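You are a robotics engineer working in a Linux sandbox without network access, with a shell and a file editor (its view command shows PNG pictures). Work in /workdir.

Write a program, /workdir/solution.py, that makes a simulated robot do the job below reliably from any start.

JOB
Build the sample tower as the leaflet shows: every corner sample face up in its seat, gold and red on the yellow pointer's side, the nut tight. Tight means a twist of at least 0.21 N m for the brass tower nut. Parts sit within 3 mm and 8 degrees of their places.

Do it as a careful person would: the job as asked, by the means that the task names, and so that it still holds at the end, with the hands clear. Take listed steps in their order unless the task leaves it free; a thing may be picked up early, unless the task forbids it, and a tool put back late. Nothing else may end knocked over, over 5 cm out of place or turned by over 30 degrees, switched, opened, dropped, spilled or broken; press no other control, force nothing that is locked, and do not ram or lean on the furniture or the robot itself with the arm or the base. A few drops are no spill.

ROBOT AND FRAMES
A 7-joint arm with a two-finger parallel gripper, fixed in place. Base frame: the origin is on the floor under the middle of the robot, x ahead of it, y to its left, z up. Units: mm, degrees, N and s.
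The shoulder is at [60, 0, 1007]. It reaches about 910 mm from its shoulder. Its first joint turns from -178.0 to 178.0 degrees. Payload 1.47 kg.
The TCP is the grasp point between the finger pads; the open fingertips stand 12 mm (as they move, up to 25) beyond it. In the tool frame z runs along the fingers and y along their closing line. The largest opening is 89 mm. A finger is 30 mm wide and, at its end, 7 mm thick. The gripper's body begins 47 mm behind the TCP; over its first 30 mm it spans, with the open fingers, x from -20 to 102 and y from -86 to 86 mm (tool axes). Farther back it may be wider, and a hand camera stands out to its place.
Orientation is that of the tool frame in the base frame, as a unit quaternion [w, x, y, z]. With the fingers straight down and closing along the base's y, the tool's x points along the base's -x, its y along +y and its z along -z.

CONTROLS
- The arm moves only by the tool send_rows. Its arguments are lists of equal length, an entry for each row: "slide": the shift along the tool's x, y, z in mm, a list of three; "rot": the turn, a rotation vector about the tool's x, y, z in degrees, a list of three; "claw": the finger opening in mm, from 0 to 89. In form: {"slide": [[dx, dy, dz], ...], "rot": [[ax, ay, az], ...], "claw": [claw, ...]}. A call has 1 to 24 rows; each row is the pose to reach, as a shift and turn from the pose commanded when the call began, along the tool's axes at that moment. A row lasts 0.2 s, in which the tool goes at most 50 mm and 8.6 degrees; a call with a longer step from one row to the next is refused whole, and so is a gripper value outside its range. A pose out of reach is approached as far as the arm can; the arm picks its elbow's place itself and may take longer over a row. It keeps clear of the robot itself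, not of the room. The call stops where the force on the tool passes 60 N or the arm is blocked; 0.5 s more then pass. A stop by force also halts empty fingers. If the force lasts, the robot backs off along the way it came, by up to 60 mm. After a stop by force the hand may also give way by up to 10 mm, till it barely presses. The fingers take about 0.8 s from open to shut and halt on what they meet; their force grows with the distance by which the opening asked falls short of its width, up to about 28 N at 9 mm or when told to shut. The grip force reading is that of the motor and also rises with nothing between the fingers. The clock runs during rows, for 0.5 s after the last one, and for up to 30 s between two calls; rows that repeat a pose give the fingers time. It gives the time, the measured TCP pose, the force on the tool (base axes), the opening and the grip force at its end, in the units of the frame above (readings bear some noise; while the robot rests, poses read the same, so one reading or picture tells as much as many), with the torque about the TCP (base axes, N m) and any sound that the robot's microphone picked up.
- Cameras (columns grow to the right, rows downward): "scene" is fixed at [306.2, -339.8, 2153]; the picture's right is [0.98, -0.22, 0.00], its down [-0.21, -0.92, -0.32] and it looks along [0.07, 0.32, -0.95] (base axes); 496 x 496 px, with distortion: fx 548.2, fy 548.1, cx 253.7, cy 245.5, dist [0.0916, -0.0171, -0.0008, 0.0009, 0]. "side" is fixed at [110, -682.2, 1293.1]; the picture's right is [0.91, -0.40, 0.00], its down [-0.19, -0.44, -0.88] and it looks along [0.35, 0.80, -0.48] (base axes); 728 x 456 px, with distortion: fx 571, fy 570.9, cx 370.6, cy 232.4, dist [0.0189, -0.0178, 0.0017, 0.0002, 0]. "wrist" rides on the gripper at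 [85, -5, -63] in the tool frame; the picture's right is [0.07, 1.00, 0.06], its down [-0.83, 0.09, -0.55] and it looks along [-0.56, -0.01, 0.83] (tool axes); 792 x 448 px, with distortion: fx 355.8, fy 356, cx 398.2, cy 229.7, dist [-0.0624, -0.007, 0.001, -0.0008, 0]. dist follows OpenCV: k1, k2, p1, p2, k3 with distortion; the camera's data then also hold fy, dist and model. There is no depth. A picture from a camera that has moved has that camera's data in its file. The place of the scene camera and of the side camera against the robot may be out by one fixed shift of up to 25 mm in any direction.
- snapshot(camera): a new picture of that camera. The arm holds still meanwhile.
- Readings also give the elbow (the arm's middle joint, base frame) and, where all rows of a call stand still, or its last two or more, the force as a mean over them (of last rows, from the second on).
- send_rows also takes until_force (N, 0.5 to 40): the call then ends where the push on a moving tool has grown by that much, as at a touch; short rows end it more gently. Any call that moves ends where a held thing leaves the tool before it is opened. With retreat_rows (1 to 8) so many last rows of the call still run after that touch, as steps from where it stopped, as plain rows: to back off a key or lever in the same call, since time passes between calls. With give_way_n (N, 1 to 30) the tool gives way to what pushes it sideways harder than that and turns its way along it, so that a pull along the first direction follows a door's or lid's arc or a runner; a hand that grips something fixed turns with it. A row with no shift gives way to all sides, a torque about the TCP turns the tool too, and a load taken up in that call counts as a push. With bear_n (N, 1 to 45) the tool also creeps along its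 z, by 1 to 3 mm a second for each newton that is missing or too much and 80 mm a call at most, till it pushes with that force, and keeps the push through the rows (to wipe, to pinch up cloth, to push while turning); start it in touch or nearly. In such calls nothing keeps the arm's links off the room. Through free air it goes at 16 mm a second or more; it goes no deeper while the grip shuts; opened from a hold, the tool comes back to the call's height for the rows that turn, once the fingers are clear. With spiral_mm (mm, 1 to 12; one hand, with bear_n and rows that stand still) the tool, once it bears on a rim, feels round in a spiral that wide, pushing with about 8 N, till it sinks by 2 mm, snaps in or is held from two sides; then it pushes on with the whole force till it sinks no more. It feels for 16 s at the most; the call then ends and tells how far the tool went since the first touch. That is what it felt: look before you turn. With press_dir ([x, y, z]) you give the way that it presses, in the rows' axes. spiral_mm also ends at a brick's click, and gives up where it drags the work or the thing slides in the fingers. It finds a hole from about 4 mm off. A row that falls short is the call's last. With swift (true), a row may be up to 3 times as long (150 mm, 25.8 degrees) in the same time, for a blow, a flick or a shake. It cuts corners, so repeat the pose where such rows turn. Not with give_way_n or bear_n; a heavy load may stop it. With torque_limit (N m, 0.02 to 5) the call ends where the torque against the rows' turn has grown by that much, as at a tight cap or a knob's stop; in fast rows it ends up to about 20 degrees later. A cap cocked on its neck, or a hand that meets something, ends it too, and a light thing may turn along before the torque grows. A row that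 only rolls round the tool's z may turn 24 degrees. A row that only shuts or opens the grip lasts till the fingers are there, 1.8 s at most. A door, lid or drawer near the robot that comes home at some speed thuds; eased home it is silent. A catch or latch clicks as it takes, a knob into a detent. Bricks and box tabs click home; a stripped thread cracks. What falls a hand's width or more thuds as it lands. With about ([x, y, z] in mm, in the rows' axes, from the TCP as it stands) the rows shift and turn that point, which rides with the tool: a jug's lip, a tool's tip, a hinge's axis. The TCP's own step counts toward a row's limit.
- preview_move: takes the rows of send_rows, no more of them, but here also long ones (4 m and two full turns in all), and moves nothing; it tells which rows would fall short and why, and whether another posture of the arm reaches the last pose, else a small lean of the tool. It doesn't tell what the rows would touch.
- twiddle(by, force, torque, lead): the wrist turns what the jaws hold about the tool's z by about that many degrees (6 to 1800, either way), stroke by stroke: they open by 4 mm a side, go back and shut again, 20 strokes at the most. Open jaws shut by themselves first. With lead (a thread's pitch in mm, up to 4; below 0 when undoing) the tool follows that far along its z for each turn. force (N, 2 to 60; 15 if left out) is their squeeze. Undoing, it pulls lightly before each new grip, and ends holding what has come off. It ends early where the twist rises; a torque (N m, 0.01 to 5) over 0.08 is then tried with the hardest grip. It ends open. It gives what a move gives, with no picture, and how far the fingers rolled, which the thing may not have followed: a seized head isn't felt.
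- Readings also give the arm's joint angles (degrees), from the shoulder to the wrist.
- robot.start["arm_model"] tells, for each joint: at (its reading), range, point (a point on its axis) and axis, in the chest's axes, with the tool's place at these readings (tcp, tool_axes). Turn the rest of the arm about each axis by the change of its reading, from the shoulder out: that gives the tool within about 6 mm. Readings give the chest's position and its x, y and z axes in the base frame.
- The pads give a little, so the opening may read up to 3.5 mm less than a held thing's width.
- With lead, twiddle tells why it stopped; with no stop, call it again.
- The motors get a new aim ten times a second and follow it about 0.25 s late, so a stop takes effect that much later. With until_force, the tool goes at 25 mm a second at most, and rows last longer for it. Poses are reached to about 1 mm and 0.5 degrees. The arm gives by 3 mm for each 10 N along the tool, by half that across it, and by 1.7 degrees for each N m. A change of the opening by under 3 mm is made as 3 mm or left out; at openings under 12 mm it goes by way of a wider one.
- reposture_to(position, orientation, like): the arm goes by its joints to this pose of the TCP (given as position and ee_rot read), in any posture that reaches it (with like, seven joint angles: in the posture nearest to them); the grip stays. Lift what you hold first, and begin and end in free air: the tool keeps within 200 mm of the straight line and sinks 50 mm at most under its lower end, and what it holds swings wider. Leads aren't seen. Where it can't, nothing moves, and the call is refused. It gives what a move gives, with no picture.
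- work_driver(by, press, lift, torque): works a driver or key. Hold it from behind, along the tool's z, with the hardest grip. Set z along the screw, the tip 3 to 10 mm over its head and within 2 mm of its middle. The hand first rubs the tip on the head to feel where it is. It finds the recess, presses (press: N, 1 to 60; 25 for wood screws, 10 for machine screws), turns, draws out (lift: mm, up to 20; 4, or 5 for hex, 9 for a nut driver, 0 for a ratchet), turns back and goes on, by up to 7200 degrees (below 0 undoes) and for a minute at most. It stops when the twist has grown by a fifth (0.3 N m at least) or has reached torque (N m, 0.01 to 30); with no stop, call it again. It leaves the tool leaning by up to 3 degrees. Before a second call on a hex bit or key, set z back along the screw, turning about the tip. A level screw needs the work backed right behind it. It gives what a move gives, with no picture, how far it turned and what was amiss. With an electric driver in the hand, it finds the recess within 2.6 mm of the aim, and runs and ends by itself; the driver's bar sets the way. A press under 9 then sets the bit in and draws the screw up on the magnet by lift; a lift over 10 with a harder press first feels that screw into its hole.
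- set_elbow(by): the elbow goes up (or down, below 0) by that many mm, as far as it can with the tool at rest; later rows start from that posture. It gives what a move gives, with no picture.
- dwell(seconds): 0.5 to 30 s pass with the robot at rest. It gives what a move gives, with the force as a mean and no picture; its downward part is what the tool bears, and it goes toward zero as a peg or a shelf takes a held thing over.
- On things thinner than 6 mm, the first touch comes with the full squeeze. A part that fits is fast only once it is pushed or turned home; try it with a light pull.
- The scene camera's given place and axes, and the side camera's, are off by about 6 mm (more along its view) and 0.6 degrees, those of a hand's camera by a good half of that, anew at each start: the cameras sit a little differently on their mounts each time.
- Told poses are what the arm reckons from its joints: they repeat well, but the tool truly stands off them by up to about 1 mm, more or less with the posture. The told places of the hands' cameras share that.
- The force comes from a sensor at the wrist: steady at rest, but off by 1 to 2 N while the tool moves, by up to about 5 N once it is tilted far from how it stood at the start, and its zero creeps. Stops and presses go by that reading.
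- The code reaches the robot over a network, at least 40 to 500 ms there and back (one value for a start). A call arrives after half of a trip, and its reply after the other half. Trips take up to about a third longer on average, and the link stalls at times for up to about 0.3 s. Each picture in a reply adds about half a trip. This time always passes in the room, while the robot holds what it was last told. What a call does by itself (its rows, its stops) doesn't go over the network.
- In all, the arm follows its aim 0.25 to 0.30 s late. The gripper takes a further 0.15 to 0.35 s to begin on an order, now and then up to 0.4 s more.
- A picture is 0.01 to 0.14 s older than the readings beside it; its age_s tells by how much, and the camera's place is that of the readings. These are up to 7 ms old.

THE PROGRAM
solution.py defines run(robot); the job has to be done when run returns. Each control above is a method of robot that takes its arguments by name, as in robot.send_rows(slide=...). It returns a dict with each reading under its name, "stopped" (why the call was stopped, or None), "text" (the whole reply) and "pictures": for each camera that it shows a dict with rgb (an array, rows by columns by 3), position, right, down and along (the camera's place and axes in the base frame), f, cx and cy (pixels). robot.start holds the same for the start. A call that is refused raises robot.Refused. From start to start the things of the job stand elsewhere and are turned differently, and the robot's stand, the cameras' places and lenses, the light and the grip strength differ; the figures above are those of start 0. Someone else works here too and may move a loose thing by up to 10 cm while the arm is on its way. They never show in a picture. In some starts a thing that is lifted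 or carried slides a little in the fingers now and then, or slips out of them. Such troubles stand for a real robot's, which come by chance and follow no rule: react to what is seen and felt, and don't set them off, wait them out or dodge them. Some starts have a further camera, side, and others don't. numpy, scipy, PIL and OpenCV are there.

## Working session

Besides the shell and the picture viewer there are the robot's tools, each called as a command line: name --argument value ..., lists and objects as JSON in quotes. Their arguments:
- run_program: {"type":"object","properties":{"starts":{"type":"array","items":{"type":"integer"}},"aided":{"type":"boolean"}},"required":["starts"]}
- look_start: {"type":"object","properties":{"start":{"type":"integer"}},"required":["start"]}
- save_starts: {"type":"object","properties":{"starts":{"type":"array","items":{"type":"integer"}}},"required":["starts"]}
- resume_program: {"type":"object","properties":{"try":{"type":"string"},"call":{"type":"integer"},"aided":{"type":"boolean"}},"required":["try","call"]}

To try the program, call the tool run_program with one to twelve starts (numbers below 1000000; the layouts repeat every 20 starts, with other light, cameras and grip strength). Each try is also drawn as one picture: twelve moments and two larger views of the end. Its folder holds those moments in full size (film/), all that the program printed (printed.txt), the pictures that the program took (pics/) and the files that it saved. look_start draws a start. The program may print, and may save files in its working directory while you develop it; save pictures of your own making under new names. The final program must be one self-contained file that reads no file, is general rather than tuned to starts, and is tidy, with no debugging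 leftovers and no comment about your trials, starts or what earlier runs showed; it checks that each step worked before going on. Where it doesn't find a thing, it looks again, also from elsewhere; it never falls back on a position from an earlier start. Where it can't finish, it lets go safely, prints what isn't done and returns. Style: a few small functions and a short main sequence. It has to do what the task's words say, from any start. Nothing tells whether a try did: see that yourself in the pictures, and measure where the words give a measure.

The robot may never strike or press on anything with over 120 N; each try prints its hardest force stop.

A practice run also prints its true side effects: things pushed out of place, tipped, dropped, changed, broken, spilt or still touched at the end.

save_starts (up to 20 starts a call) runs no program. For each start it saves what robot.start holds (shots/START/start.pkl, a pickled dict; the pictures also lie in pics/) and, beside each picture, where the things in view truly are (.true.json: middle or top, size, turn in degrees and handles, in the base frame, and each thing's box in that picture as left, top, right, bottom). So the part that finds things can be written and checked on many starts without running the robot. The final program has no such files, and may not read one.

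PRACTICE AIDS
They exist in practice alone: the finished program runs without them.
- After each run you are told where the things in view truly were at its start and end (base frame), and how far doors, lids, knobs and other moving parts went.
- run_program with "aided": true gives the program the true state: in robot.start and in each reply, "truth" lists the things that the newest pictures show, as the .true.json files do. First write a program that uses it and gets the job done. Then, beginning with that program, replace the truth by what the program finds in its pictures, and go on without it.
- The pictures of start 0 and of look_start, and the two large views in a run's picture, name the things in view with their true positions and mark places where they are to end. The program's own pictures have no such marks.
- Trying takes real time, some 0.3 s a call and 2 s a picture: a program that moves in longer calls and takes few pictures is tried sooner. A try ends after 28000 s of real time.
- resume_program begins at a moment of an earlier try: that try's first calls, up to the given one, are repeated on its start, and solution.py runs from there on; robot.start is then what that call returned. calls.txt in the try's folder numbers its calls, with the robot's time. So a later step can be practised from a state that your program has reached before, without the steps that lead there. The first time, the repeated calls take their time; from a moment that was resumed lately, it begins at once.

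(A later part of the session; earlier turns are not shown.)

```bash
cd /workdir && cat src/d_view.py src/e_find.py
```

```text
# ---------------------------------------------------------------- pictures

def fingertip(opening):
    """How far the fingertips stand beyond the TCP."""
    return np.sqrt(55.0 ** 2 - (opening / 2 - 9.0) ** 2) - 29.9


def finger_boxes(opening):
    """The fingers and their links as (low corner, high corner) in the tool frame."""
    tip, pad = fingertip(opening), opening / 2
    one = [((-16, pad, tip - 22), (16, pad + 8, tip)), ((-16, pad, tip - 38), (16, pad + 13, tip - 22)),
           ((-17, pad, tip - 50), (17, pad + 24, tip - 38)), ((-17, min(pad, 12), -47), (17, pad + 34, tip - 50))]
    return one + [((a[0], -b[1], a[2]), (b[0], -a[1], b[2])) for a, b in one]


class View:
    """A picture of the wrist camera, with the hand's pose and opening."""

    def __init__(self, picture, hand, opening, mount_error):
        self.rgb = np.asarray(picture["rgb"], np.float32)
        self.focal = np.array([picture["f"], picture.get("fy", picture["f"])])
        self.centre = np.array([picture["cx"], picture["cy"]])
        self.dist = np.asarray(picture.get("dist", np.zeros(5)), float)
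        u, _, vt = np.linalg.svd(np.array([picture[k] for k in ("right", "down", "along")], float).T)
        self.told = shift(*picture["position"])
        self.told[:3, :3] = u @ vt
        self.hand, self.opening, self.mount_error = hand, opening, mount_error

    @property
    def pose(self):
        return self.told @ nudge(self.mount_error)

    def lens(self, points):
        """Pixels of points that are given in the camera's frame."""
        depth = np.maximum(points[..., 2], np.hypot(points[..., 0], points[..., 1]) / 1.7)
        x, y = points[..., 0] / depth, points[..., 1] / depth
        k1, k2, p1, p2, k3 = self.dist
        r2 = x * x + y * y
        gain = 1 + r2 * (k1 + r2 * (k2 + r2 * k3))
        bent = [x * gain + 2 * p1 * x * y + p2 * (r2 + 2 * x * x), y * gain + p1 * (r2 + 2 * y * y) + 2 * p2 * x * y]
        return np.stack(bent, -1) * self.focal + self.centre

    def pixels(self, points):
        return self.lens(apply(inv(self.pose), points))

    def read(self, pixels):
        grid = pixels.astype(np.float32).reshape(len(pixels), -1, 2)
        colours = cv2.remap(self.rgb, grid, None, cv2.INTER_CUBIC, borderMode=cv2.BORDER_REPLICATE)
        return np.clip(colours, 0, 255).reshape(pixels.shape[:-1] + (3,))

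    def shows(self, points):
        """Which points are in the picture and not behind the hand."""
        local = apply(inv(self.pose), points)
        pixels = self.lens(local)
        shown = np.hypot(local[..., 0], local[..., 1]) < 1.6 * local[..., 2]
        shown &= ((pixels > 3) & (pixels < np.array(self.rgb.shape[1::-1]) - 4)).all(-1)
        eye = apply(inv(self.hand), self.pose[:3, 3])
        slopes = 1 / (apply(inv(self.hand), points) - eye + 1e-9)
        for low, high in finger_boxes(self.opening) + [((-30, -52, -150), (30, 52, -45))]:
            a, b = (np.array(low) - (1, 0.7, 1) - eye) * slopes, (np.array(high) + (1, 0.7, 1) - eye) * slopes
            shown &= np.minimum(a, b).max(-1).clip(0) > np.maximum(a, b).min(-1).clip(None, 1)
        return shown


# ---------------------------------------------------------------- fitting shapes to the edges in pictures

class Edges:
    """A shape's outline in one view, with the picture's edge strength across it."""
    STEP = 0.5

    def __init__(self, view, shape, in_camera, reach, screens):
        shown, crease = shape.outline(inv(in_camera)[:3, 3])
        points = shape.points[shown]
        pixels = view.lens(apply(in_camera, points))
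        along = view.lens(apply(in_camera, points + shape.tangents[shown])) - pixels
        length, along = np.linalg.norm(along, axis=1), unit(along)
        across = along[:, ::-1] * (1, -1)
        world = apply(view.pose @ in_camera, points)
        keep = view.shows(world)
        for screen, pose in screens:
            keep &= ~screen.hides(apply(inv(pose), view.pose[:3, 3]), apply(inv(pose), world))
        self.shown = keep.mean()
        weights = np.minimum(length, 1.5) * np.where(crease, 0.4, 1.0)
        a, b = cKDTree(pixels).query_pairs(4.5, output_type="ndarray").T
        gap = np.abs(((pixels[a] - pixels[b]) * across[a]).sum(1))
        twin = (gap > 0.6) & (gap < 3.5) & (np.abs((along[a] * along[b]).sum(1)) > 0.98)
        crowded = np.unique(np.r_[a[twin], b[twin]])
        weights[crowded] *= np.where(crease[crowded], 0.02, 0.3)
        self.view, self.points, self.pixels = view, points[keep], pixels[keep]
        self.across, self.weights = across[keep], weights[keep]
        self.offsets = np.arange(-reach, reach + 0.1, self.STEP)
        self.strength = self.measure(along[keep]) if keep.any() else np.zeros((0, len(self.offsets)))

    def measure(self, along):
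        steps = np.arange(self.offsets[0] - 2, self.offsets[-1] + 2.1, self.STEP)
        line = self.pixels[:, None] + steps[:, None] * self.across[:, None]
        colours = sum(self.view.read(line + k * along[:, None]) for k in (-1.2, 0, 1.2)) / 3
        slope = ndimage.gaussian_filter1d(colours, 1.2, 1, order=1) / self.STEP
        level = ndimage.uniform_filter1d(colours.mean(2), 25, 1) + 40
        return (np.linalg.norm(slope, axis=2) / level)[:, 4:-4]

    def moved(self, in_camera):
        """How far each point moves across its edge, in pixels, if the shape stands so."""
        return ((self.view.lens(apply(in_camera, self.points)) - self.pixels) * self.across).sum(1)


def best_draw(strength, slopes, weights, reach):
    """Searches the parameters at random, ever more narrowly, for the most edge under the outline."""
    random = np.random.default_rng(0)
    merit = strength / (strength + 0.06)
    size = slopes.shape[1]
    draws, spread = random.normal(size=(1500, size)), 1.0
    for blur in (2.5, 1.8, 1.2, 0.8, 0.5):
        table = ndimage.gaussian_filter1d(merit, blur / Edges.STEP, 1)
        table -= 0.5 * ndimage.gaussian_filter1d(merit, 3 * blur / Edges.STEP, 1)
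        table[:, [0, -1]] = table.mean()
        columns = np.clip((draws @ slopes.T + reach) / Edges.STEP + 0.5, 0, merit.shape[1] - 1).astype(int)
        scores = table[np.arange(len(table)), columns] @ weights / weights.sum() - 0.001 * (draws ** 2).sum(1)
        best = draws[np.argsort(-scores)[:20]]
        spread *= 0.5
        steps = best[random.integers(20, size=600)] - best[random.integers(20, size=600)]
        draws = np.r_[best, np.repeat(best, 30, 0) + 0.5 * steps + 0.4 * spread * random.normal(size=(600, size))]
    return best[0]


def nearest_peaks(strength, offsets):
    """For each point the offset and strength of the likeliest edge near it."""
    left, middle, right = strength[:, :-2], strength[:, 1:-1], strength[:, 2:]
    merit = ((middle > left) & (middle >= right)) * middle * np.exp(-(offsets[1:-1] / 1.6) ** 2)
    at = np.arange(len(merit)), merit.argmax(1)
    fine = 0.5 * (right[at] - left[at]) / np.maximum(2 * middle[at] - left[at] - right[at], 1e-9)
    return offsets[1:-1][at[1]] + np.clip(fine, -1, 1) * Edges.STEP, middle[at] * (merit[at] > 0)


def fit(pairs, place, size, search=True, screens=(), start=None):
    """Finds the parameters x that lay the shapes' outlines on the pictures' edges.

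    pairs lists (view, shape), place(x) gives each pair's pose in its camera, and x is expected to be
    of order one. Returns x and the share of the outlines that lies on an edge.
    """
    x = np.zeros(size) if start is None else np.array(start, float)
    for reach in (20, 3, 3, 2.5) if search else (3, 3, 2.5):
        edges = [Edges(view, shape, pose, reach, screens) for (view, shape), pose in zip(pairs, place(x))]
        weights = np.concatenate([e.weights for e in edges])
        if weights.sum() < 5:
            return x, 0.0
        strength = np.vstack([e.strength for e in edges])
        slopes = np.array([np.concatenate([e.moved(pose) for e, pose in zip(edges, place(x + 0.01 * step))])
                           for step in np.eye(size)]).T / 0.01
        if reach > 3:
            some = slice(None, None, 1 + len(weights) // 500)
            x = x + best_draw(strength[some], slopes[some], weights[some], reach)
            continue
        found, peak = nearest_peaks(strength, edges[0].offsets)
        clear = weights * peak ** 2 / (peak ** 2 + 0.03 ** 2)
        change = np.zeros(size)
        for width in (1.5, 1.0, 0.7, 0.7):
            trust = clear / (1 + ((found - slopes @ change) / width) ** 2) ** 2
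            change = np.linalg.solve((slopes.T * trust) @ slopes + np.eye(size), slopes.T @ (trust * found) - x)
        x = x + change
    return x, clear[np.abs(found - slopes @ change) < 0.9].sum() / weights.sum()


# ---------------------------------------------------------------- finding things

class Thing:
    def __init__(self, kind, pose, score=0.0):
        self.kind, self.pose, self.score = kind, pose, score

    @property
    def middle(self):
        return apply(self.pose, Z * self.kind.height / 2)

    @property
    def points(self):
        return apply(self.pose, self.kind.shape.points)

    @property
    def footprint(self):
        return cv2.convexHull(apply(self.pose, self.kind.blob.corners)[:, :2].astype(np.float32))


def ramp(value, zero, one):
    return np.clip((value - zero) / (one - zero), 0, 1)


def disc(radius):
    return cv2.getStructuringElement(cv2.MORPH_ELLIPSE, (2 * int(radius) + 1,) * 2)


def colour_masks(rgb, valid):
    """How much each cell of a top view looks like the table and like each of the kit's colours."""
    hue, sat, val = cv2.split(cv2.cvtColor(rgb, cv2.COLOR_RGB2HSV))

    def tinted(middle, width, least):
        return ramp(np.abs(wrap(hue - middle)), width + 8, width) * ramp(sat, least - 0.06, least + 0.06)

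    def against(ground):
        ground = (ground & valid).astype(np.float32)
        return val * (cv2.blur(ground, (61, 61)) + 1e-3) / (cv2.blur(ground * val, (61, 61)) + 0.12)

    green = ramp(np.log(rgb + 5) @ np.float32([-0.65, 1, -0.35]), 0.09, 0.14) * tinted(140, 50, 0.08)
    warm = tinted(42, 21, 0.28)
    light = val / np.maximum(cv2.medianBlur(np.where(valid, val, np.median(np.r_[val[valid], 100])).clip(0, 255).astype(np.uint8), 61), 10)
    off_table = cv2.morphologyEx(1 - green * valid, cv2.MORPH_CLOSE, np.ones((23, 23)))
    masks = {"table": green, "red": tinted(0, 14, 0.36), "blue": tinted(218, 18, 0.25), "yellow": tinted(48, 15, 0.35),
             "wood": cv2.morphologyEx(warm, cv2.MORPH_CLOSE, np.ones((3, 3))),
             "white": ramp(light, 1.15, 1.4) * ramp(sat, 0.36, 0.24) * (1 - green),
             "black": ramp(np.maximum(light, against((green < 0.5) & (sat < 0.25))), 0.85, 0.65) * ramp(sat * val, 28, 18),
             "green": green * np.maximum(off_table, ramp(against(green > 0.5), 0.95, 0.8))}
    rich = cv2.morphologyEx(tinted(44, 12, 0.62), cv2.MORPH_CLOSE, disc(2))
    masks["gold"] = np.maximum(rich, ramp(light, 1.15, 1.4) * ramp(sat, 0.42, 0.34) * cv2.dilate(rich, disc(2)))
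    masks["black"] = cv2.morphologyEx(masks["black"] * (1 - 0.7 * green), cv2.MORPH_CLOSE, disc(2))
    masks["brass"] = np.maximum(warm, masks["white"])
    return {name: (mask * valid).astype(np.float32) for name, mask in masks.items()}


def level_grid(corner, count, cell, level):
    xs, ys = np.meshgrid(corner[0] + cell * np.arange(count), corner[1] + cell * np.arange(count))
    return np.stack([xs, ys, np.full(xs.shape, float(level))], -1)


class TopView:
    """A view thrown onto the level plane on which things stand."""
    CELL = 2.0

    def __init__(self, view, table, level=None):
        self.view, self.level, self.eye = view, level or table.level, view.pose[:3, 3]
        span = max(250, 1.1 * (self.eye[2] - self.level))
        self.corner = self.eye[:2] - span
        grid = level_grid(self.corner, 2 * int(span / self.CELL), self.CELL, self.level)
        self.valid = (view.shows(grid[::2, ::2]) & table.covers(grid[::2, ::2])).repeat(2, 0).repeat(2, 1)
        self.rgb = view.read(view.pixels(grid)) / table.white
        self.masks = colour_masks(self.rgb, self.valid)

    def cells(self, points):
        rays = points - self.eye
        reach = (self.level - self.eye[2]) / np.minimum(rays[..., 2:], -5)
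        return (self.eye[:2] + rays[..., :2] * reach - self.corner) / self.CELL

    def places(self, cells):
        return np.concatenate([self.corner + cells * self.CELL, np.full(cells.shape[:-1] + (1,), self.level)], -1)

    def sample(self, image, points):
        return ndimage.map_coordinates(image, np.moveaxis(self.cells(points), -1, 0)[::-1], order=0)

    def stamp(self, shape, pose, origin=(0, 0), size=None):
        """A shape's silhouette in the window of cells that begins at origin."""
        image = np.zeros(size or self.valid.shape, np.float32)
        corners = np.round((self.cells(apply(pose, shape.corners)) - origin) * 16).astype(np.int32)
        for face in np.split(corners, np.cumsum([len(face) for face in shape.faces])[:-1]):
            cv2.fillPoly(image, [face], 1.0, shift=4)
        return image * np.maximum(1.5 * cv2.blur(image, (3, 3)) - 0.5, 0)

    def uncovered(self, things):
        """The cells in view that these things do not take up."""
        taken = sum((self.stamp(thing.kind.shape, thing.pose) for thing in things), np.zeros(self.valid.shape))
        return (self.valid & (cv2.dilate(taken, disc(1)) == 0)).astype(np.float32)

    def overlap(self, thing, free):
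        """How well a thing's silhouette and its colour cover each other, and how much of it is in view."""
        body = self.stamp(thing.kind.blob, thing.pose)
        rim, mask = cv2.dilate(body, np.ones((7, 7))) - body, self.masks[thing.kind.colour] * free
        seen = np.vdot(body, free)
        return np.vdot(body, mask) / (seen + np.vdot(rim, mask) + 1), seen / (body.sum() + 1)

    def best_match(self, kind, rest, mask, free, centre, reach):
        """The best place and turn for a kind of thing, resting so, within reach of a cell."""
        attitude, period = rest
        half = int((kind.radius + 1.5 * kind.blob.corners[:, 2].max()) / self.CELL) + 4
        window = np.float32([[1, 0, half + reach - centre[0]], [0, 1, half + reach - centre[1]]])
        mask, free = (cv2.warpAffine(image, window, (2 * (half + reach) + 1,) * 2) for image in (mask, free))
        best = Thing(kind, np.eye(4))
        for angle in np.arange(0, max(period, 1), 6 if kind.form == "tier" else 12):
            pose = shift(*self.places(centre)) @ turn(Z * angle) @ attitude
            body = self.stamp(kind.blob, pose, centre - half, (2 * half + 1,) * 2)
            rim = cv2.dilate(body, np.ones((7, 7))) - body
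            inside, around, seen = (cv2.matchTemplate(*pair, cv2.TM_CCORR) for pair in ((mask, body), (mask, rim), (free, body)))
            _, score, _, at = cv2.minMaxLoc(inside / (around + 0.7 * seen + 0.3 * body.sum()))
            if score > best.score:
                best = Thing(kind, shift(*((np.array(at) - reach) * self.CELL)) @ pose, score)
        return best

    def proposals(self, family, free, others):
        """Rough guesses at things of one colour, from the patches that the other views bear out."""
        colour, radii = family[0].colour, [kind.radius / self.CELL for kind in family]
        least, mask, found = 0.5 * min(radii) ** 2, self.masks[colour] * free, []
        patches = cv2.morphologyEx((mask > 0.5).astype(np.uint8), cv2.MORPH_OPEN, disc(1 + min(radii) // 20 * 5))
        _, labels, stats, _ = cv2.connectedComponentsWithStats(patches)
        for label, (x, y, w, h, area) in list(enumerate(stats))[1:]:
            if not least < area < 2000 + 6 * max(radii) ** 2:
                continue
            places = self.places(np.argwhere(labels == label)[:, ::-1])
            echo = [(top.sample(top.masks[colour], places).sum(), top.sample(top.valid, places).sum()) for top in others]
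            for _ in range(3 * (np.divide(*np.sum(echo, 0)) > 0.3)):
                centre, reach = np.array([x + w // 2, y + h // 2]), max(w, h) // 2
                guesses = [self.best_match(kind, rest, mask, free, centre, reach) for kind in family for rest in kind.rests]
                best = max(guesses, key=lambda guess: guess.score)
                found += [guess for guess in guesses if guess.score > max(0.45, best.score - 0.1)]
                mask *= 1 - cv2.dilate(self.stamp(best.kind.blob, best.pose), disc(1))
                if best.score < 0.45 or mask[labels == label].sum() < least:
                    break
        return found

    def foot_guess(self, kind):
        """The likeliest round patch that is not table and has a yellow pointer at its rim."""
        inner = FOOT_RADIUS * kind.scale / self.CELL
        ys, xs = np.mgrid[-45:46, -45:46]

        def ring(image, low, high):
            kernel = ((np.hypot(xs, ys) >= low) & (np.hypot(xs, ys) < high)).astype(np.float32)
            return cv2.filter2D(image, -1, kernel / kernel.sum(), borderType=cv2.BORDER_CONSTANT)

        grey = self.valid - np.max([self.masks[colour] for colour in ("table", "red", "blue", "wood")], 0)
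        merit = ring(grey, 0, inner - 1) ** 6 * ring(self.masks["table"], inner + 2, inner + 6)
        _, score, _, at = cv2.minMaxLoc(merit * ramp(ring(self.masks["yellow"], inner, inner + 9), 0, 0.02))
        poses = [shift(*self.places(np.array(at)) - FOOT_RIM * Z) @ turn(Z * angle) for angle in range(360)]
        pointer = [self.sample(self.masks["yellow"], apply(pose, [(66, 0, 12), (74, 0, 12)])).sum() for pose in poses]
        return Thing(kind, poses[ndimage.gaussian_filter1d(pointer, 5, mode="wrap").argmax()], score)


def screens_of(things):
    return [(thing.kind.shape, thing.pose) for thing in things]


def refit_together(things, views, spread, frame, screens=(), search=True):
    """The move that lays things on the views' edges, and the share of their outlines that then fits.

    spread is how far they may be off, in mm and degrees along the frame's axes. Each of several
    views may shift a little against the others, as the arm's reckoning does.
    """
    cameras = [inv(view.pose) @ frame for view in views]
    poses = [inv(frame) @ thing.pose for thing in things]
    slack = 0.4 * (len(views) > 1)

    def place(x):
        move = nudge(x[:6] * spread)
        return [shift(*slack * x[6 + 2 * k:8 + 2 * k]) @ camera @ move @ pose for k, camera in enumerate(cameras) for pose in poses]

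    pairs = [(view, thing.kind.shape) for view in views for thing in things]
    x, support = fit(pairs, place, 6 + 2 * len(views), search, screens_of(screens))
    return frame @ nudge(x[:6] * spread) @ inv(frame), support


def refit(thing, views, spread, frame=None, screens=(), search=True):
    move, support = refit_together([thing], views, spread, shift(*thing.middle) if frame is None else frame, screens, search)
    return Thing(thing.kind, move @ thing.pose, support)


def coincide(a, b, share=0.5):
    """Whether two things would take up the same room."""
    if np.linalg.norm((a.middle - b.middle)[:2]) > max(a.kind.radius, b.kind.radius):
        return False
    a, b = a.footprint, b.footprint
    return cv2.intersectConvexConvex(a, b)[0] > share * min(cv2.contourArea(a), cv2.contourArea(b))


def levelled(thing):
    """A thing turned about its middle into the nearest of the attitudes in which it rests."""
    upright = min((swing(thing.pose[:3, :3] @ attitude[2, :3], Z) for attitude, _ in thing.kind.rests), key=np.linalg.norm)
    return Thing(thing.kind, shift(*thing.middle) @ turn(upright) @ shift(*-thing.middle) @ thing.pose)


def confirm(guess, tops, frees):
    """Fits a guess to the views that show it best, and scores it by edges and colour together."""
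    rays = np.array([top.eye - guess.middle for top in tops])
    worth = np.array([top.overlap(guess, free)[1] for top, free in zip(tops, frees)]) ** 4
    worth *= np.where(unit(rays)[:, 2] > 0.97, 0.7, 1) / np.linalg.norm(rays, axis=1)      # tops glare from right above
    best = [k for k in np.argsort(-worth)[:3] if worth[k] >= 0.1 * worth.max()]

    def fitted(start, spread):
        thing = refit(start, [tops[k].view for k in best], spread)
        thing.score = (thing.score + np.mean([tops[k].overlap(thing, frees[k])[0] for k in best])) / 2
        return thing

    flat = fitted(levelled(guess), (3, 3, 4, 0, 0, 4))
    if len(best) < 2 or not 0.45 < flat.score < 0.88:
        return flat
    tipped = fitted(fitted(guess, (3, 3, 4, 9, 9, 5)), (1.5, 1.5, 2, 5, 5, 2))
    return tipped if tipped.score > flat.score + 0.03 and apart(tipped.pose, levelled(tipped).pose)[1] > 3 else flat


def pick_out(candidates, wanted, least):
    """The surest candidates that fill the list of wanted kinds, and the kinds left over."""
    things, missing = [], list(wanted)
    for thing in sorted(candidates, key=lambda candidate: -candidate.score):
        if thing.score > least and thing.kind in missing and not any(coincide(thing, other) for other in things):
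            things.append(thing)
            missing.remove(thing.kind)
    return things, missing


def find_things(tops, wanted, known=(), believed=()):
    """Things of the wanted kinds beside the known ones; those believed to be in view are tried first."""
    frees = [top.uncovered(known) for top in tops]
    guesses = [thing for thing in believed if sum(top.overlap(thing, free)[1] for top, free in zip(tops, frees)) > 1.5]
    candidates = [confirm(thing, tops, frees) if thing in guesses else thing for thing in believed]
    for top, free in zip(tops, frees):
        sure, missing = pick_out(candidates, wanted, 0.8)
        free = free * top.uncovered(sure)
        for colour in sorted({kind.colour for kind in missing}):
            for guess in top.proposals([kind for kind in dict.fromkeys(missing) if kind.colour == colour], free, tops):
                if not any(old.kind is guess.kind and old.score > guess.score - 0.1
                           and guess.kind.alike(guess.pose, old.pose, 7, 15) for old in guesses):
                    guesses.append(guess)
                    candidates.append(confirm(guess, tops, frees))
    DEBUG[:] = candidates  #D
    return pick_out(candidates, wanted, 0.62)[0]


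DEBUG = []  #D
def self_calibrate(thing, views):
    """The camera's error on its mount, and a thing's pose and scale, from varied views of that thing."""
    spread, corners = np.r_[4, 4, 5, 0.4, 0.4, 0.4, 5, 5, 8, 0.3, 0.3, 2, 0.04], thing.kind.blob.corners

    def sighting(view):
        frame = shift(*thing.middle) @ turn(swing(Z, view.pose[:3, 3] - thing.middle))
        return refit(refit(thing, [view], (6, 6, 12, 0.5, 0.5, 2), frame), [view], (2, 2, 6, 1, 1, 1), frame)

    def place(x):
        p = x[:13] * spread
        pose = thing.pose @ nudge(p[6:12]) @ np.diag([1 + p[12]] * 3 + [1])
        return [inv(shift(*0.5 * slack) @ view.told @ nudge(p[:6])) @ pose for view, slack in zip(views, x[13:].reshape(-1, 3))]

    def misfit(x):
        return np.concatenate([x] + [2 * seen.score ** 2 * (view.lens(apply(pose, corners)) - view.pixels(apply(seen.pose, corners))).ravel()
                                     for view, pose, seen in zip(views, place(x), sightings)])

    sightings, size = [sighting(view) for view in views], 13 + 3 * len(views)
    x = optimize.least_squares(misfit, np.zeros(size), loss="soft_l1", max_nfev=15).x
    for _ in range(2):
        x, support = fit([(view, thing.kind.shape) for view in views], place, size, False, start=x)
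    p = x[:13] * spread
    return p[:6], Thing(thing.kind, thing.pose @ nudge(p[6:12]), support), thing.kind.scale * (1.001 + p[12])


class Table:
    """The level of the mats, the colour of the light, and where the table's top lies bare."""
    CELL = 12.0

    def __init__(self, views, shoulder):
        def discord(level):
            grid = level_grid(shoulder[:2] + (150, -250), 80, 9.0, level)
            shown = np.array([view.shows(grid) for view in views])[..., None]
            colours = np.array([view.read(view.pixels(grid)) for view in views])
            tints = colours / (colours.sum(-1, keepdims=True) + 30)
            mean = (tints * shown).sum(0) / np.maximum(shown.sum(0), 1)
            return (np.abs(tints - mean) * shown).sum() / np.maximum(shown.sum(0) - 1, 0).sum()

        rough = min(shoulder[2] - np.arange(160, 380, 20), key=discord)
        self.level = min(rough + np.arange(-15, 16, 5), key=discord) - PLATE
        self.shoulder, self.white = shoulder, np.ones(3, np.float32)
        self.grid = level_grid(shoulder[:2] + (-150, -750), 145, self.CELL, 0)
        self.extent = np.abs(np.linalg.norm((self.grid - shoulder)[..., :2], axis=-1) - 580) < 420
        self.green = self.bare = self.mats = self.extent

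    def covers(self, points, region=None):
        cells = np.moveaxis(points - self.grid[0, 0], -1, 0)[1::-1] / self.CELL
        return ndimage.map_coordinates(self.extent if region is None else region, cells, order=0)

    def hull(self, points):
        cells = np.round((points[:, :2] - self.grid[0, 0, :2]) / self.CELL).astype(np.int32)
        return cv2.fillConvexPoly(np.zeros(self.extent.shape, np.uint8), cv2.convexHull(cells), 1) > 0

    def learn(self, views, tiers):
        """Takes the level and the grey of the mat from the tiers, then maps the green top."""
        self.level = np.median([tier.pose[2, 3] for tier in tiers])
        mat = np.vstack([apply(t.pose, t.kind.blob.points * (1, 1, 0) * (1 + 16 / t.kind.radius)) for t in tiers])
        colours = np.vstack([view.read(view.pixels(mat))[view.shows(mat)] for view in views]) + 1
        tints = colours / colours.mean(1, keepdims=True)
        self.white = np.median(tints[tints[:, 1] < np.percentile(tints[:, 1], 70)], 0)
        tops, grid = [TopView(view, self) for view in views], self.grid + Z * self.level
        self.green = sum(top.sample(top.masks["table"] - 0.6 * top.valid, grid) for top in tops) > 0
        labels, _ = ndimage.label(ndimage.binary_opening(self.green))
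        self.bare = (labels > 0) & (np.bincount(labels.ravel())[labels] > 40)
        corners = cv2.boxPoints(cv2.minAreaRect(self.grid[self.bare][:, :2].astype(np.float32)))
        self.extent &= ndimage.binary_dilation(self.hull(corners) | self.hull(mat))

    def learn_mats(self, groups):
        ground = sum(self.hull(np.vstack([thing.points for thing in group])) for group in groups if group) > 0
        self.mats = ndimage.binary_fill_holes(ground & ~self.green)

    def flat_spots(self, radius, bare_level):
        """Points on the mats and the bare top where a thing of this radius can lie flat."""
        room = [ndimage.distance_transform_edt(region)[::2, ::2] * self.CELL for region in (self.mats, self.bare)]
        grid = self.grid[::2, ::2]
        return np.r_[grid[room[0] > min(radius, 30) + 25] + Z * self.level, grid[room[1] > radius + 25] + Z * bare_level]

    def clutter(self, tops, things):
        """Points on the leaflet and on whatever else hides the table outside the kit's ground."""
        ground = self.hull(np.vstack([thing.points[:, :2] for thing in things] + [circle(150) + self.shoulder[:2]]))
        cloud = np.stack([self.grid + Z * (self.level + height) for height in np.arange(0, 290, self.CELL)])
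        solid = np.broadcast_to(self.extent & ~self.bare & ~ground, cloud.shape[:-1]).copy()
        for top in tops:
            solid &= top.sample(cv2.erode(top.masks["table"], disc(3)), cloud) < 0.8
        solid[0] = ndimage.binary_opening(solid[0], disc(3))
        solid = np.cumprod(solid, 0) > 0
        return cloud[solid & solid[5] & ~ndimage.binary_erosion(solid, border_value=1)]
```

```bash
cd /workdir && cat src/f_arm.py src/g_plan.py src/h_bench.py
```

```text
# ---------------------------------------------------------------- the arm

WRIST = 247.0          # from the TCP back to the wrist
WRIST_OFFSET = 76.0    # from there across to the forearm's end
REACH = 645.0          # from the shoulder to the forearm's end


def split(pose):
    """A tool pose's heading, and its lean as a rotation vector in the heading's axes."""
    lean = swing(Z, -pose[:3, 2])
    heading = bearing((turn(-lean) @ pose)[:3, 0])
    return heading, apply(turn(-Z * heading), lean)


def between(a, b, share):
    pose = a @ turn(rotvec(inv(a) @ b) * share)
    pose[:3, 3] += (b - a)[:3, 3] * share
    return pose


def line(start, end, step=40.0):
    distance, angle = apart(start, end)
    count = int(max(distance / step, angle / 7.2)) + 1
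    return [between(start, end, k / count) for k in range(1, count + 1)]


class Arm:
    """The robot, commanded by poses in the base frame."""

    def __init__(self, robot):
        self.robot = robot
        self.model = {key: np.array(value) for key, value in robot.start["arm_model"].items()}
        self.chest = np.array(robot.start["chest position"])
        self.shoulder = self.chest + self.model["point"][0]
        self.mount_error = np.zeros(6)
        self.claw = min(89.0, robot.start["gripper_width"])
        self.note(robot.start)
        self.mount = inv(self.pose) @ self.look().told

    def note(self, reply):
        w, *v = reply["ee_rot"]
        self.pose = shift(*reply["position"]) @ turn(unit(np.array(v)) * 2 * np.degrees(np.arctan2(np.linalg.norm(v), w)))
        self.force, self.torque = np.array(reply["ft_force"]), np.array(reply["torque"])
        self.opening, self.joints, self.reply = reply["gripper_width"], np.array(reply["joint angles"]), reply
        return reply

    def look(self):
        picture = self.robot.snapshot(camera="wrist")["pictures"]["wrist"]
        return View(picture, self.pose, self.opening, self.mount_error)

    def forward(self, joints):
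        """The tool's pose, and the joints' axes and places, at these joint angles."""
        pose, axes, points = shift(*self.chest), [], []
        for axis, point, angle in zip(self.model["axis"], self.model["point"], joints - self.model["at"]):
            axes.append(pose[:3, :3] @ axis)
            points.append(apply(pose, point))
            pose = pose @ shift(*point) @ turn(axis * angle) @ shift(*-point)
        pose = pose @ shift(*self.model["tcp"])
        pose[:3, :3] = pose[:3, :3] @ self.model["tool_axes"].T
        return pose, np.array(axes), np.array(points)

    def stretch(self, pose):
        x, y, z = apply(inv(pose), self.shoulder)
        return np.hypot(z + WRIST, np.hypot(x, y) - WRIST_OFFSET)

    def drawn_in(self, pose):
        """The pose, brought nearer at the same height if it is beyond easy reach."""
        inward = unit((self.shoulder - apply(pose, -WRIST * Z)) * (1, 1, 0))
        return shift(*inward * 1.2 * max(0, self.stretch(pose) - REACH + 10)) @ pose

    def posture(self, pose):
        """Joint angles that reach the pose with the elbow straight up, or None."""
        if not 170 < self.stretch(pose) < REACH:
            return None
        azimuth, _, _, heading = self.polar(pose)[:4]
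        joints, free = np.array([azimuth, 15, 0, 95, 0, 70, -heading]), [0, 1, 3, 4, 5, 6]
        for _ in range(30):
            at, axes, points = self.forward(joints)
            miss = np.r_[(pose - at)[:3, 3] / 300, np.radians(rotvec(pose @ inv(at)))]
            if np.abs(miss).max() < 2e-3:
                return wrap(joints)
            rates = np.c_[np.cross(axes, at[:3, 3] - points) / 300, axes][free]
            step = np.degrees(np.linalg.solve(rates @ rates.T + 1e-4 * np.eye(6), rates @ miss))
            joints[free] += step * min(1, 25 / np.abs(step).max())
        return None

    def polar(self, pose):
        """A pose as the wrist's azimuth and radius, the TCP's height, heading against azimuth, and lean."""
        wrist = apply(pose, -WRIST * Z) - self.shoulder
        heading, lean = split(pose)
        return np.r_[bearing(wrist), np.hypot(*wrist[:2]), pose[2, 3], wrap(heading - bearing(wrist)), lean]

    def unpolar(self, polar):
        azimuth, radius, height, heading = polar[:4]
        pose = shift(*self.shoulder) @ turn(Z * azimuth) @ shift(radius) @ turn(Z * heading) @ turn(polar[4:])
        pose = pose @ FINGERS_DOWN @ shift(z=WRIST)
        pose[2, 3] = height
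        return pose

    def arc(self, start, end):
        """Rows from one pose to another that swing round the shoulder and keep the last joint in its range."""
        a, b = self.polar(start), self.polar(end)
        for polar, joints in ((a, self.joints), (b, self.posture(end))):
            if joints is not None:
                polar[3] = wrap(polar[3] + joints[6]) - joints[6]
        probe = [self.unpolar(p) for p in np.linspace(a, b, 21)]
        count = int(20 * (np.array([apart(p, q) for p, q in zip(probe, probe[1:])]) / (40, 7.2)).max()) + 1
        return [self.unpolar(p) for p in np.linspace(a, b, count + 1)[1:]]

    def follow(self, poses, claw=None, **options):
        self.claw = self.claw if claw is None else float(claw)
        for first in range(0, len(poses), 24):
            rows = [inv(self.pose) @ pose for pose in poses[first:first + 24]]
            reply = self.note(self.robot.send_rows(slide=[row[:3, 3].tolist() for row in rows],
                                                   rot=[rotvec(row).tolist() for row in rows],
                                                   claw=[self.claw] * len(rows), **options))
            if reply["stopped"] or max(apart(self.pose, poses[first + len(rows) - 1])) > 4:
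                break
        return reply

    def move(self, end, claw=None, step=40.0, **options):
        return self.follow(line(self.pose, end, step), claw, **options)

    def straighten(self):
        """Brings the elbow back on top if it has swung aside."""
        joints = self.posture(self.pose)
        if abs(self.joints[2]) > 15 and joints is not None:
            self.note(self.robot.reposture_to(position=self.reply["position"], orientation=self.reply["ee_rot"], like=joints.tolist()))


# ---------------------------------------------------------------- choosing grasps

THREADING_LEAN = 35.0          # lets the rod pass the gripper's body

Grasp = collections.namedtuple("Grasp", "cost start hold width goal")      # hold: the hand in the part's frame


def hand_boxes(opening):
    """Fingers, body, cable box, camera and wrist."""
    return np.array(finger_boxes(opening) + [
        ((-22, -52, -77), (22, 52, -47)), ((-36, -52, -150), (36, 52, -77)), ((-56, -21, -128), (0, 21, -89)),
        ((0, -26, -125), (102, 26, -70)), ((0, -26, -125), (115, 26, -84)), ((-55, -55, -300), (55, 55, -150))])


def clearance(hand, boxes, points):
    """The least distance from the points to the boxes that ride on the hand; below zero inside."""
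    local = apply(inv(hand), points)
    local = local[((local > boxes[:, 0].min(0) - 30) & (local < boxes[:, 1].max(0) + 30)).all(1), None]
    out = np.maximum(boxes[:, 0] - local, local - boxes[:, 1])
    return (np.linalg.norm(out.clip(0), axis=-1) + out.max(-1).clip(None, 0)).min(initial=30.0)


def lowest(hand, boxes):
    return hand[2, 3] + (boxes * hand[2, :3]).min(1).sum(1).min()


def grips(kind):
    """Where a part can be held: (frame between the pads, its y along their closing line; width; cost)."""
    if kind.form == "sample":
        length, width, _ = np.array(SAMPLES[kind.size]) * kind.scale
        side, inner = (length - width) / 2, length / 2 - width - 18.5
        ways = [((inner, side, 8.5), 0, width, 1.0), ((side, inner, 8.5), 90, width, 1.0),
                ((0, side, 8.5), 90, length, 0.0), ((side, 0, 8.5), 0, length, 0.0)]
    else:
        heights, width, step = {"tier": ([16], 2 * HUB, 90), "header": ([17], 20.7, 180),
                                "sleeve": ([12.5, 17], 24.6, 15), "nut": ([8], 29.6, 15)}[kind.form]
        ways = [(Z * height * kind.scale, angle, width * kind.scale, cost)
                for cost, height in enumerate(heights) for angle in range(0, 180, step)]
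    return [(shift(*point) @ turn(Z * (angle + flip)), width, cost) for point, angle, width, cost in ways for flip in (0, 180)]


def finger_floor(kind, pose, seated):
    """How low the fingertips may go beside a part."""
    if kind.form == "tier":
        return pose[2, 3] + PLATE * kind.scale + 1.8
    if kind.form == "sample" and seated:
        return pose[2, 3] + FENCE_TOP * kind.scale + 1.0
    return apply(pose, kind.blob.corners)[:, 2].min() + 2.5


def deepest(aims, floors, width):
    """The shift from the pads' aim to the TCP that takes a part deepest, the fingertips above the floors."""
    def depth(aside):
        return min([9] + [(aim[2, 3] - floor - 16 * abs(aim[2, 0]) - aside * aim[2, 0]) / -aim[2, 2]
                          for aim, floor in zip(aims, floors)])

    aside = max((0, 3, -3, 6, -6, 8, -8), key=lambda aside: depth(aside) - 0.055 * aside ** 2)
    return shift(-aside, 0, depth(aside) - fingertip(width)), depth(aside)


class Planner:
    """Rates poses of the hand among obstacles; the lower the cost the better."""

    def __init__(self, arm, obstacles, clutter):
        self.arm, self.obstacles, self.clutter, self.known = arm, obstacles, clutter, {}

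    def room(self, hand, opening):
        boxes = hand_boxes(opening)
        return clearance(hand, boxes, self.obstacles[self.obstacles[:, 2] > lowest(hand, boxes) - 0.8])

    def cost(self, hand, opening):
        key = (hand.round(2) + 0.0).tobytes(), opening
            self.known[key] = self.rate(hand, opening)

    def rate(self, hand, opening):
        joints = self.arm.posture(hand)
        if joints is None or abs(joints[6]) > 170 or abs(joints[4]) > 110 or joints[5] < 10 or joints[3] < 35:
            return np.inf
        forearm = np.linspace(*self.arm.forward(joints)[2][[3, 5]], 12)
        over_rod = np.linalg.norm(forearm - self.obstacles[self.obstacles[:, 2].argmax()], axis=1).min()
        return (np.interp(self.room(hand, opening), (-20, -2, 0, 2, 6, 15), (200, 30, 5, 1.5, 0.2, 0))
                + np.interp(clearance(hand, hand_boxes(opening), self.clutter), (-50, 0, 15, 30), (40, 4, 0.5, 0))
                + 30 * ramp(over_rod, 95, 60) ** 2 + 2 * ramp(abs(joints[6]), 110, 170) ** 2
                + 2 * ramp(joints[5], 20, 10) + ramp(joints[3], 135, 170) + ramp(joints[3], 50, 35))

    def grasp(self, part, goals, leans, seated):
        """The best way to take a part to one of the goals, with one of these leans of the hand against it."""
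        best, floor = Grasp(np.inf, None, None, None, None), finger_floor(part.kind, goals[0], seated)
        slant = 0.1 + np.radians(apart(part.pose, levelled(part).pose)[1])
        for twin in part.kind.twins:
            pose = part.pose @ twin
            floors = finger_floor(part.kind, pose, False), floor
            for (frame, width, cost), lean in itertools.product(grips(part.kind), leans):
                aim = frame @ turn(Y * lean) @ FINGERS_DOWN
                aims = pose @ aim, goals[0] @ aim
                if any(at[2, 2] > -0.5 or abs(at[2, 1]) > slant for at in aims):
                    continue
                back, depth = deepest(aims, floors, width)
                cost += 8 * ramp(depth, 2, -2) + self.cost(aims[0] @ back, width + 6) if depth > -2 else np.inf
                for goal in goals if cost < best.cost else ():
                    total = cost + self.cost(goal @ aim @ back, width + 4)
                    if total < best.cost:
                        best = Grasp(total, pose, aim @ back, width, goal)
        return best


# ---------------------------------------------------------------- the bench: what stands where

LOOKOUTS = ((78, 500), (55, 640), (45, 440), (25, 620), (15, 420), (-5, 600), (-15, 440), (-45, 420))   # azimuth, radius
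SIDES = ((-60, 0, 0), (60, 0, 0), (0, 0, 0), (-110, 0, 0), (110, 0, 0),                                 # heading, lean, squint
         (0, -15, 23), (0, -15, -23), (0, -30, 23), (0, -30, -23))


def raised(pose, by):
    return shift(z=by) @ pose


class Bench:
    """The arm, the loose parts, the tower so far, and the part in the hand (posed in the tool's frame)."""

    def __init__(self, robot):
        self.arm = Arm(robot)
        self.loose, self.tower, self.held, self.grasp = [], [], None, None
        self.clutter = self.ledge = np.zeros((0, 3))
        self.last_seen = {}

    @property
    def needed(self):
        return [self.kit[name] for name in STEPS[len(self.tower) - 1:]]

    def planner(self, without=None):
        points = [thing.points for thing in self.loose + self.tower if thing is not without]
        return Planner(self.arm, np.vstack(points + [self.ledge]), self.clutter)

    # ---- moving about

    def travel(self, goal, claw=None):
        """Goes over to a pose, clear of the parts and well clear of the rod, and comes down on it gently."""
        arm, obstacles = self.arm, self.planner().obstacles[::3]
        boxes = hand_boxes(max(arm.opening, claw or 0))
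        if self.held:
            boxes = np.r_[boxes, [(self.held.points.min(0), self.held.points.max(0))]]
        if self.tower:
            berth = np.mgrid[-100:101:25, -100:101:25, 15:191:25].reshape(3, -1).T * self.tower[0].kind.scale
            obstacles = np.r_[obstacles, apply(self.tower[0].pose, berth[np.hypot(*berth.T[:2]) < 105])]
        poses = [arm.pose] + arm.arc(arm.pose, goal)
        heights = [next((pose[2, 3] + up for up in range(0, 300, 15)
                         if clearance(arm.drawn_in(raised(pose, up)), boxes, obstacles) > 19), 0) for pose in poses]
        heights = ndimage.maximum_filter1d(heights, 3)
        heights = np.minimum(np.maximum.accumulate(heights), np.maximum.accumulate(heights[::-1])[::-1])
        way = [arm.pose] + [arm.drawn_in(raised(pose, height - pose[2, 3])) for pose, height in zip(poses, heights)]
        stopped = arm.follow([row for a, b in zip(way, way[1:]) for row in line(a, b, 45)], claw)["stopped"]
        if not stopped and max(apart(arm.pose, way[-1])) < 5 and apart(arm.pose, goal)[0] > 3:
            stopped = arm.move(goal, until_force=10)["stopped"]
        if stopped or max(apart(arm.pose, goal)) > 5:
            raise Trouble(f"the arm did not get where it should ({stopped})")

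    def go_to_lookout(self, azimuth, radius):
        self.travel(hand_at(self.arm.shoulder + apply(turn(Z * azimuth), (radius, 0, 78)), azimuth, -30), 89)
        self.arm.straighten()

    def stand_back(self):
        self.go_to_lookout(bearing(self.arm.pose[:3, 3] - self.arm.shoulder), 400)

    # ---- looking

    def overview(self, offset=0):
        """Views of the whole table from high up."""
        views = []
        for azimuth, radius in LOOKOUTS:
            self.go_to_lookout(azimuth + offset, radius + 4 * offset)
            views.append(self.arm.look())
        return views

    def viewpoints(self, point, sides, distance):
        """Free poses from which the camera faces a point, each as near to that distance as may be."""
        planner, poses = self.planner(), []
        for heading, lean, squint in sides:
            hand = hand_at((0, 0, 0), heading + bearing(point - self.arm.shoulder), lean)
            gaze = hand @ self.arm.mount @ turn(Y * squint)
            tries = (shift(*point - apply(gaze, Z * (distance + extra))) @ hand for extra in (0, 40, 80, 130))
            poses += itertools.islice((p for p in tries if planner.cost(p, 89) < 1.5 and planner.room(p, 89) > 25), 1)
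        return poses

    def look_from(self, poses):
        views, poses = [], sorted(poses, key=lambda pose: self.arm.polar(pose)[3] * np.sign(self.arm.joints[6]))
        for pose in poses:
            self.travel(pose, 89)
            views.append(self.arm.look())
        return views

    def views_of(self, point, count=2, distance=210):
        """Looks at a point from near by, and from sides as different as can be reached."""
        def merit(poses):
            rays = [(pose @ self.arm.mount)[:3, 3] - point for pose in poses]
            angle = min(np.linalg.norm(swing(*pair)) for pair in itertools.combinations(rays, 2))
            return min(angle, 45) - sum(0.1 * np.linalg.norm(ray) + 25 * (unit(ray)[2] > 0.97) for ray in rays)

        poses = self.viewpoints(point, SIDES, distance)
        return self.look_from(max(itertools.combinations(poses, count), key=merit, default=poses))

    def tops(self, views):
        return [TopView(view, self.table) for view in views]

    def survey(self):
        """Finds the table, the foot and the parts, and calibrates the camera and the kit's size on a tier."""
        arm, self.kit, views = self.arm, make_kit(1.015), []
        for offset in (0, 10, -10):
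            views += self.overview(offset)
            self.table = Table(views, arm.shoulder)
            tiers = find_things(self.tops(views), [self.kit[size + " tier"] for size in SIZES])
            if len(tiers) > 1:
                self.table.learn(views, tiers)
                foot = max((top.foot_guess(self.kit["foot"]) for top in self.tops(views)), key=lambda guess: guess.score)
                if foot.score > 0.2:
                    break
        else:
            raise Trouble("the foot and the tiers were not found")
        self.loose, self.tower = tiers, [foot]
        self.clutter = self.table.clutter(self.tops(views), tiers + [foot])
        self.calibrate(min(tiers, key=lambda tier: abs(np.linalg.norm((tier.middle - arm.shoulder)[:2]) - 450)), views)
        foot, *tiers = [refit(Thing(self.kit[t.kind.name], t.pose), views, (4, 4, 4, 0, 0, 3)) for t in [foot] + tiers]
        tops = self.tops(views)
        samples = find_things(tops[::-1], [kind for kind in self.needed if kind.form == "sample"], tiers + [foot])
        parts = find_things(tops, [kind for kind in self.needed if not kind.size], samples + tiers + [foot])
        self.loose, self.tower = tiers + parts + samples, [foot]
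        self.clutter = self.table.clutter(tops, self.loose + self.tower)
        self.table.learn_mats([tiers + parts, samples])
        say('found', len(self.loose), [(t.kind.name, round(float(t.score), 2)) for t in self.loose if t.score < .74], keep('survey', views, self.loose))  #D

    def calibrate(self, tier, far_views):
        views = [view for view in far_views if view.shows(tier.points).mean() > 0.7]
        poses = self.viewpoints(tier.middle, ((-120, 0, 0), (120, 0, 0), (0, -30, 20)), 250)
        poses += self.viewpoints(tier.middle, ((-90, -30, 0), (-60, 0, 0), (0, 0, -15), (60, 0, 0), (90, 20, 0)), 185)
        close = self.look_from(poses)
        error, seen, scale = self_calibrate(tier, views + close)
        say("cal", len(close), error, "%.3f" % scale, seen.score, 'f', close[0].focal[0], self.arm.mount[:3, 3], keep("cal", close, [seen]))  #D
        self.arm.mount_error[:], self.kit, self.table.level = error, make_kit(scale), seen.pose[2, 3]
        self.scale = scale

    def inspect(self, point):
        """Looks closely round a point and brings the map of loose parts up to date there."""
        tops = self.tops(self.views_of(point))
        self.loose = find_things(tops, self.needed, self.tower, self.loose)
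        grid = level_grid(point[:2] - 90, 60, 3.0, self.table.level).reshape(-1, 3)
        votes = sum(top.sample(top.uncovered(self.loose) * (0.3 - top.masks["table"]), grid) for top in tops)
        self.ledge = grid[ndimage.binary_opening(np.broadcast_to(votes > 0, len(grid)).reshape(60, 60), iterations=2).ravel()]
        say(' inspect', point, len(self.loose), '/', len(self.needed), keep('inspect', [top.view for top in tops], self.loose))  #D

    def locate(self, kind):
        """Finds a loose part of this kind and measures it from near by."""
        for attempt in range(9):
            believed = [thing for thing in self.loose if thing.kind is kind]
            if believed:
                self.last_seen[kind] = max(believed, key=lambda thing: thing.score - 0.001 * tilt(thing.pose)).middle
            if kind not in self.last_seen:
                self.ledge = self.ledge[:0]
                self.loose = find_things(self.tops(self.overview(wrap(7 * attempt, 24))), self.needed, self.tower, self.loose)
                say('! overview for', kind.name, len(self.loose))  #D
                continue
            point = self.last_seen.pop(kind)
            self.inspect(point)
            near = [t for t in self.loose if t.kind is kind and np.linalg.norm(t.middle - point) < 40]
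            if near:
                say(kind.name, 'at', near[0].pose[:3, 3], 'tilt', tilt(near[0].pose), near[0].score)  #D
                return near[0]
            say('! not there', kind.name, point)  #D
        raise Trouble(f"the {kind.name} was not found")

    # ---- keeping track of the tower

    @property
    def top_floor(self):
        """The top tier and what is on it."""
        tiers = [k for k, thing in enumerate(self.tower) if thing.kind.form == "tier"]
        return self.tower[tiers[-1]:] if tiers else []

    def tower_move(self, views, spread, start=np.eye(4), screens=()):
        """How the tower has moved from where it is believed to be, and how well that fits the views."""
        tower = {thing: Thing(thing.kind, start @ thing.pose) for thing in self.tower}
        marks = [tower[thing] for thing in self.tower[:1] + self.top_floor if thing.kind.form != "sample"]
        frame = shift(*marks[0].pose[:3, 3])
        move, support = refit_together(marks, views, spread, frame, list(tower.values()) + list(screens))
        return move @ start, support

    def measure_tower(self, count=2):
        """Measures the tower from several sides, first searching for it if it has been moved; returns the views."""
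        for attempt in range(4):
            top = apply(self.tower[0].pose, Z * max(110, self.tower[-1].pose[2, 3] - self.tower[0].pose[2, 3]))
            views = self.views_of(top, count, 230 + 40 * attempt)
            move, support = self.tower_move(views, (2, 2, 0.5 if self.tower[1:] else 2, 0, 0, 1.5))
            supports = [self.tower_move([view], (0.7, 0.7, 0.5, 0, 0, 0.3), move)[1] for view in views]
            say('  tower', six(inv(self.tower[0].pose) @ move @ self.tower[0].pose), *supports, keep('tower', views, [Thing(t.kind, move @ t.pose) for t in self.tower[:1] + self.top_floor]))  #D
            found = min(supports) > 0.5
            if not found:
                starts = [shift(x, y) for x in range(-100, 101, 20) for y in range(-100, 101, 20) if np.hypot(x, y) < 115]
                move, support = max((self.tower_move(views[-1:], (8, 8, 0, 0, 0, 8), start) for start in starts), key=lambda m: m[1])
                say('! tower search', six(inv(self.tower[0].pose) @ move @ self.tower[0].pose), support)  #D
            for thing in self.tower if support > 0.4 else ():
                thing.pose = move @ thing.pose
            if found:
                return views
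        raise Trouble("the tower was not found")
```

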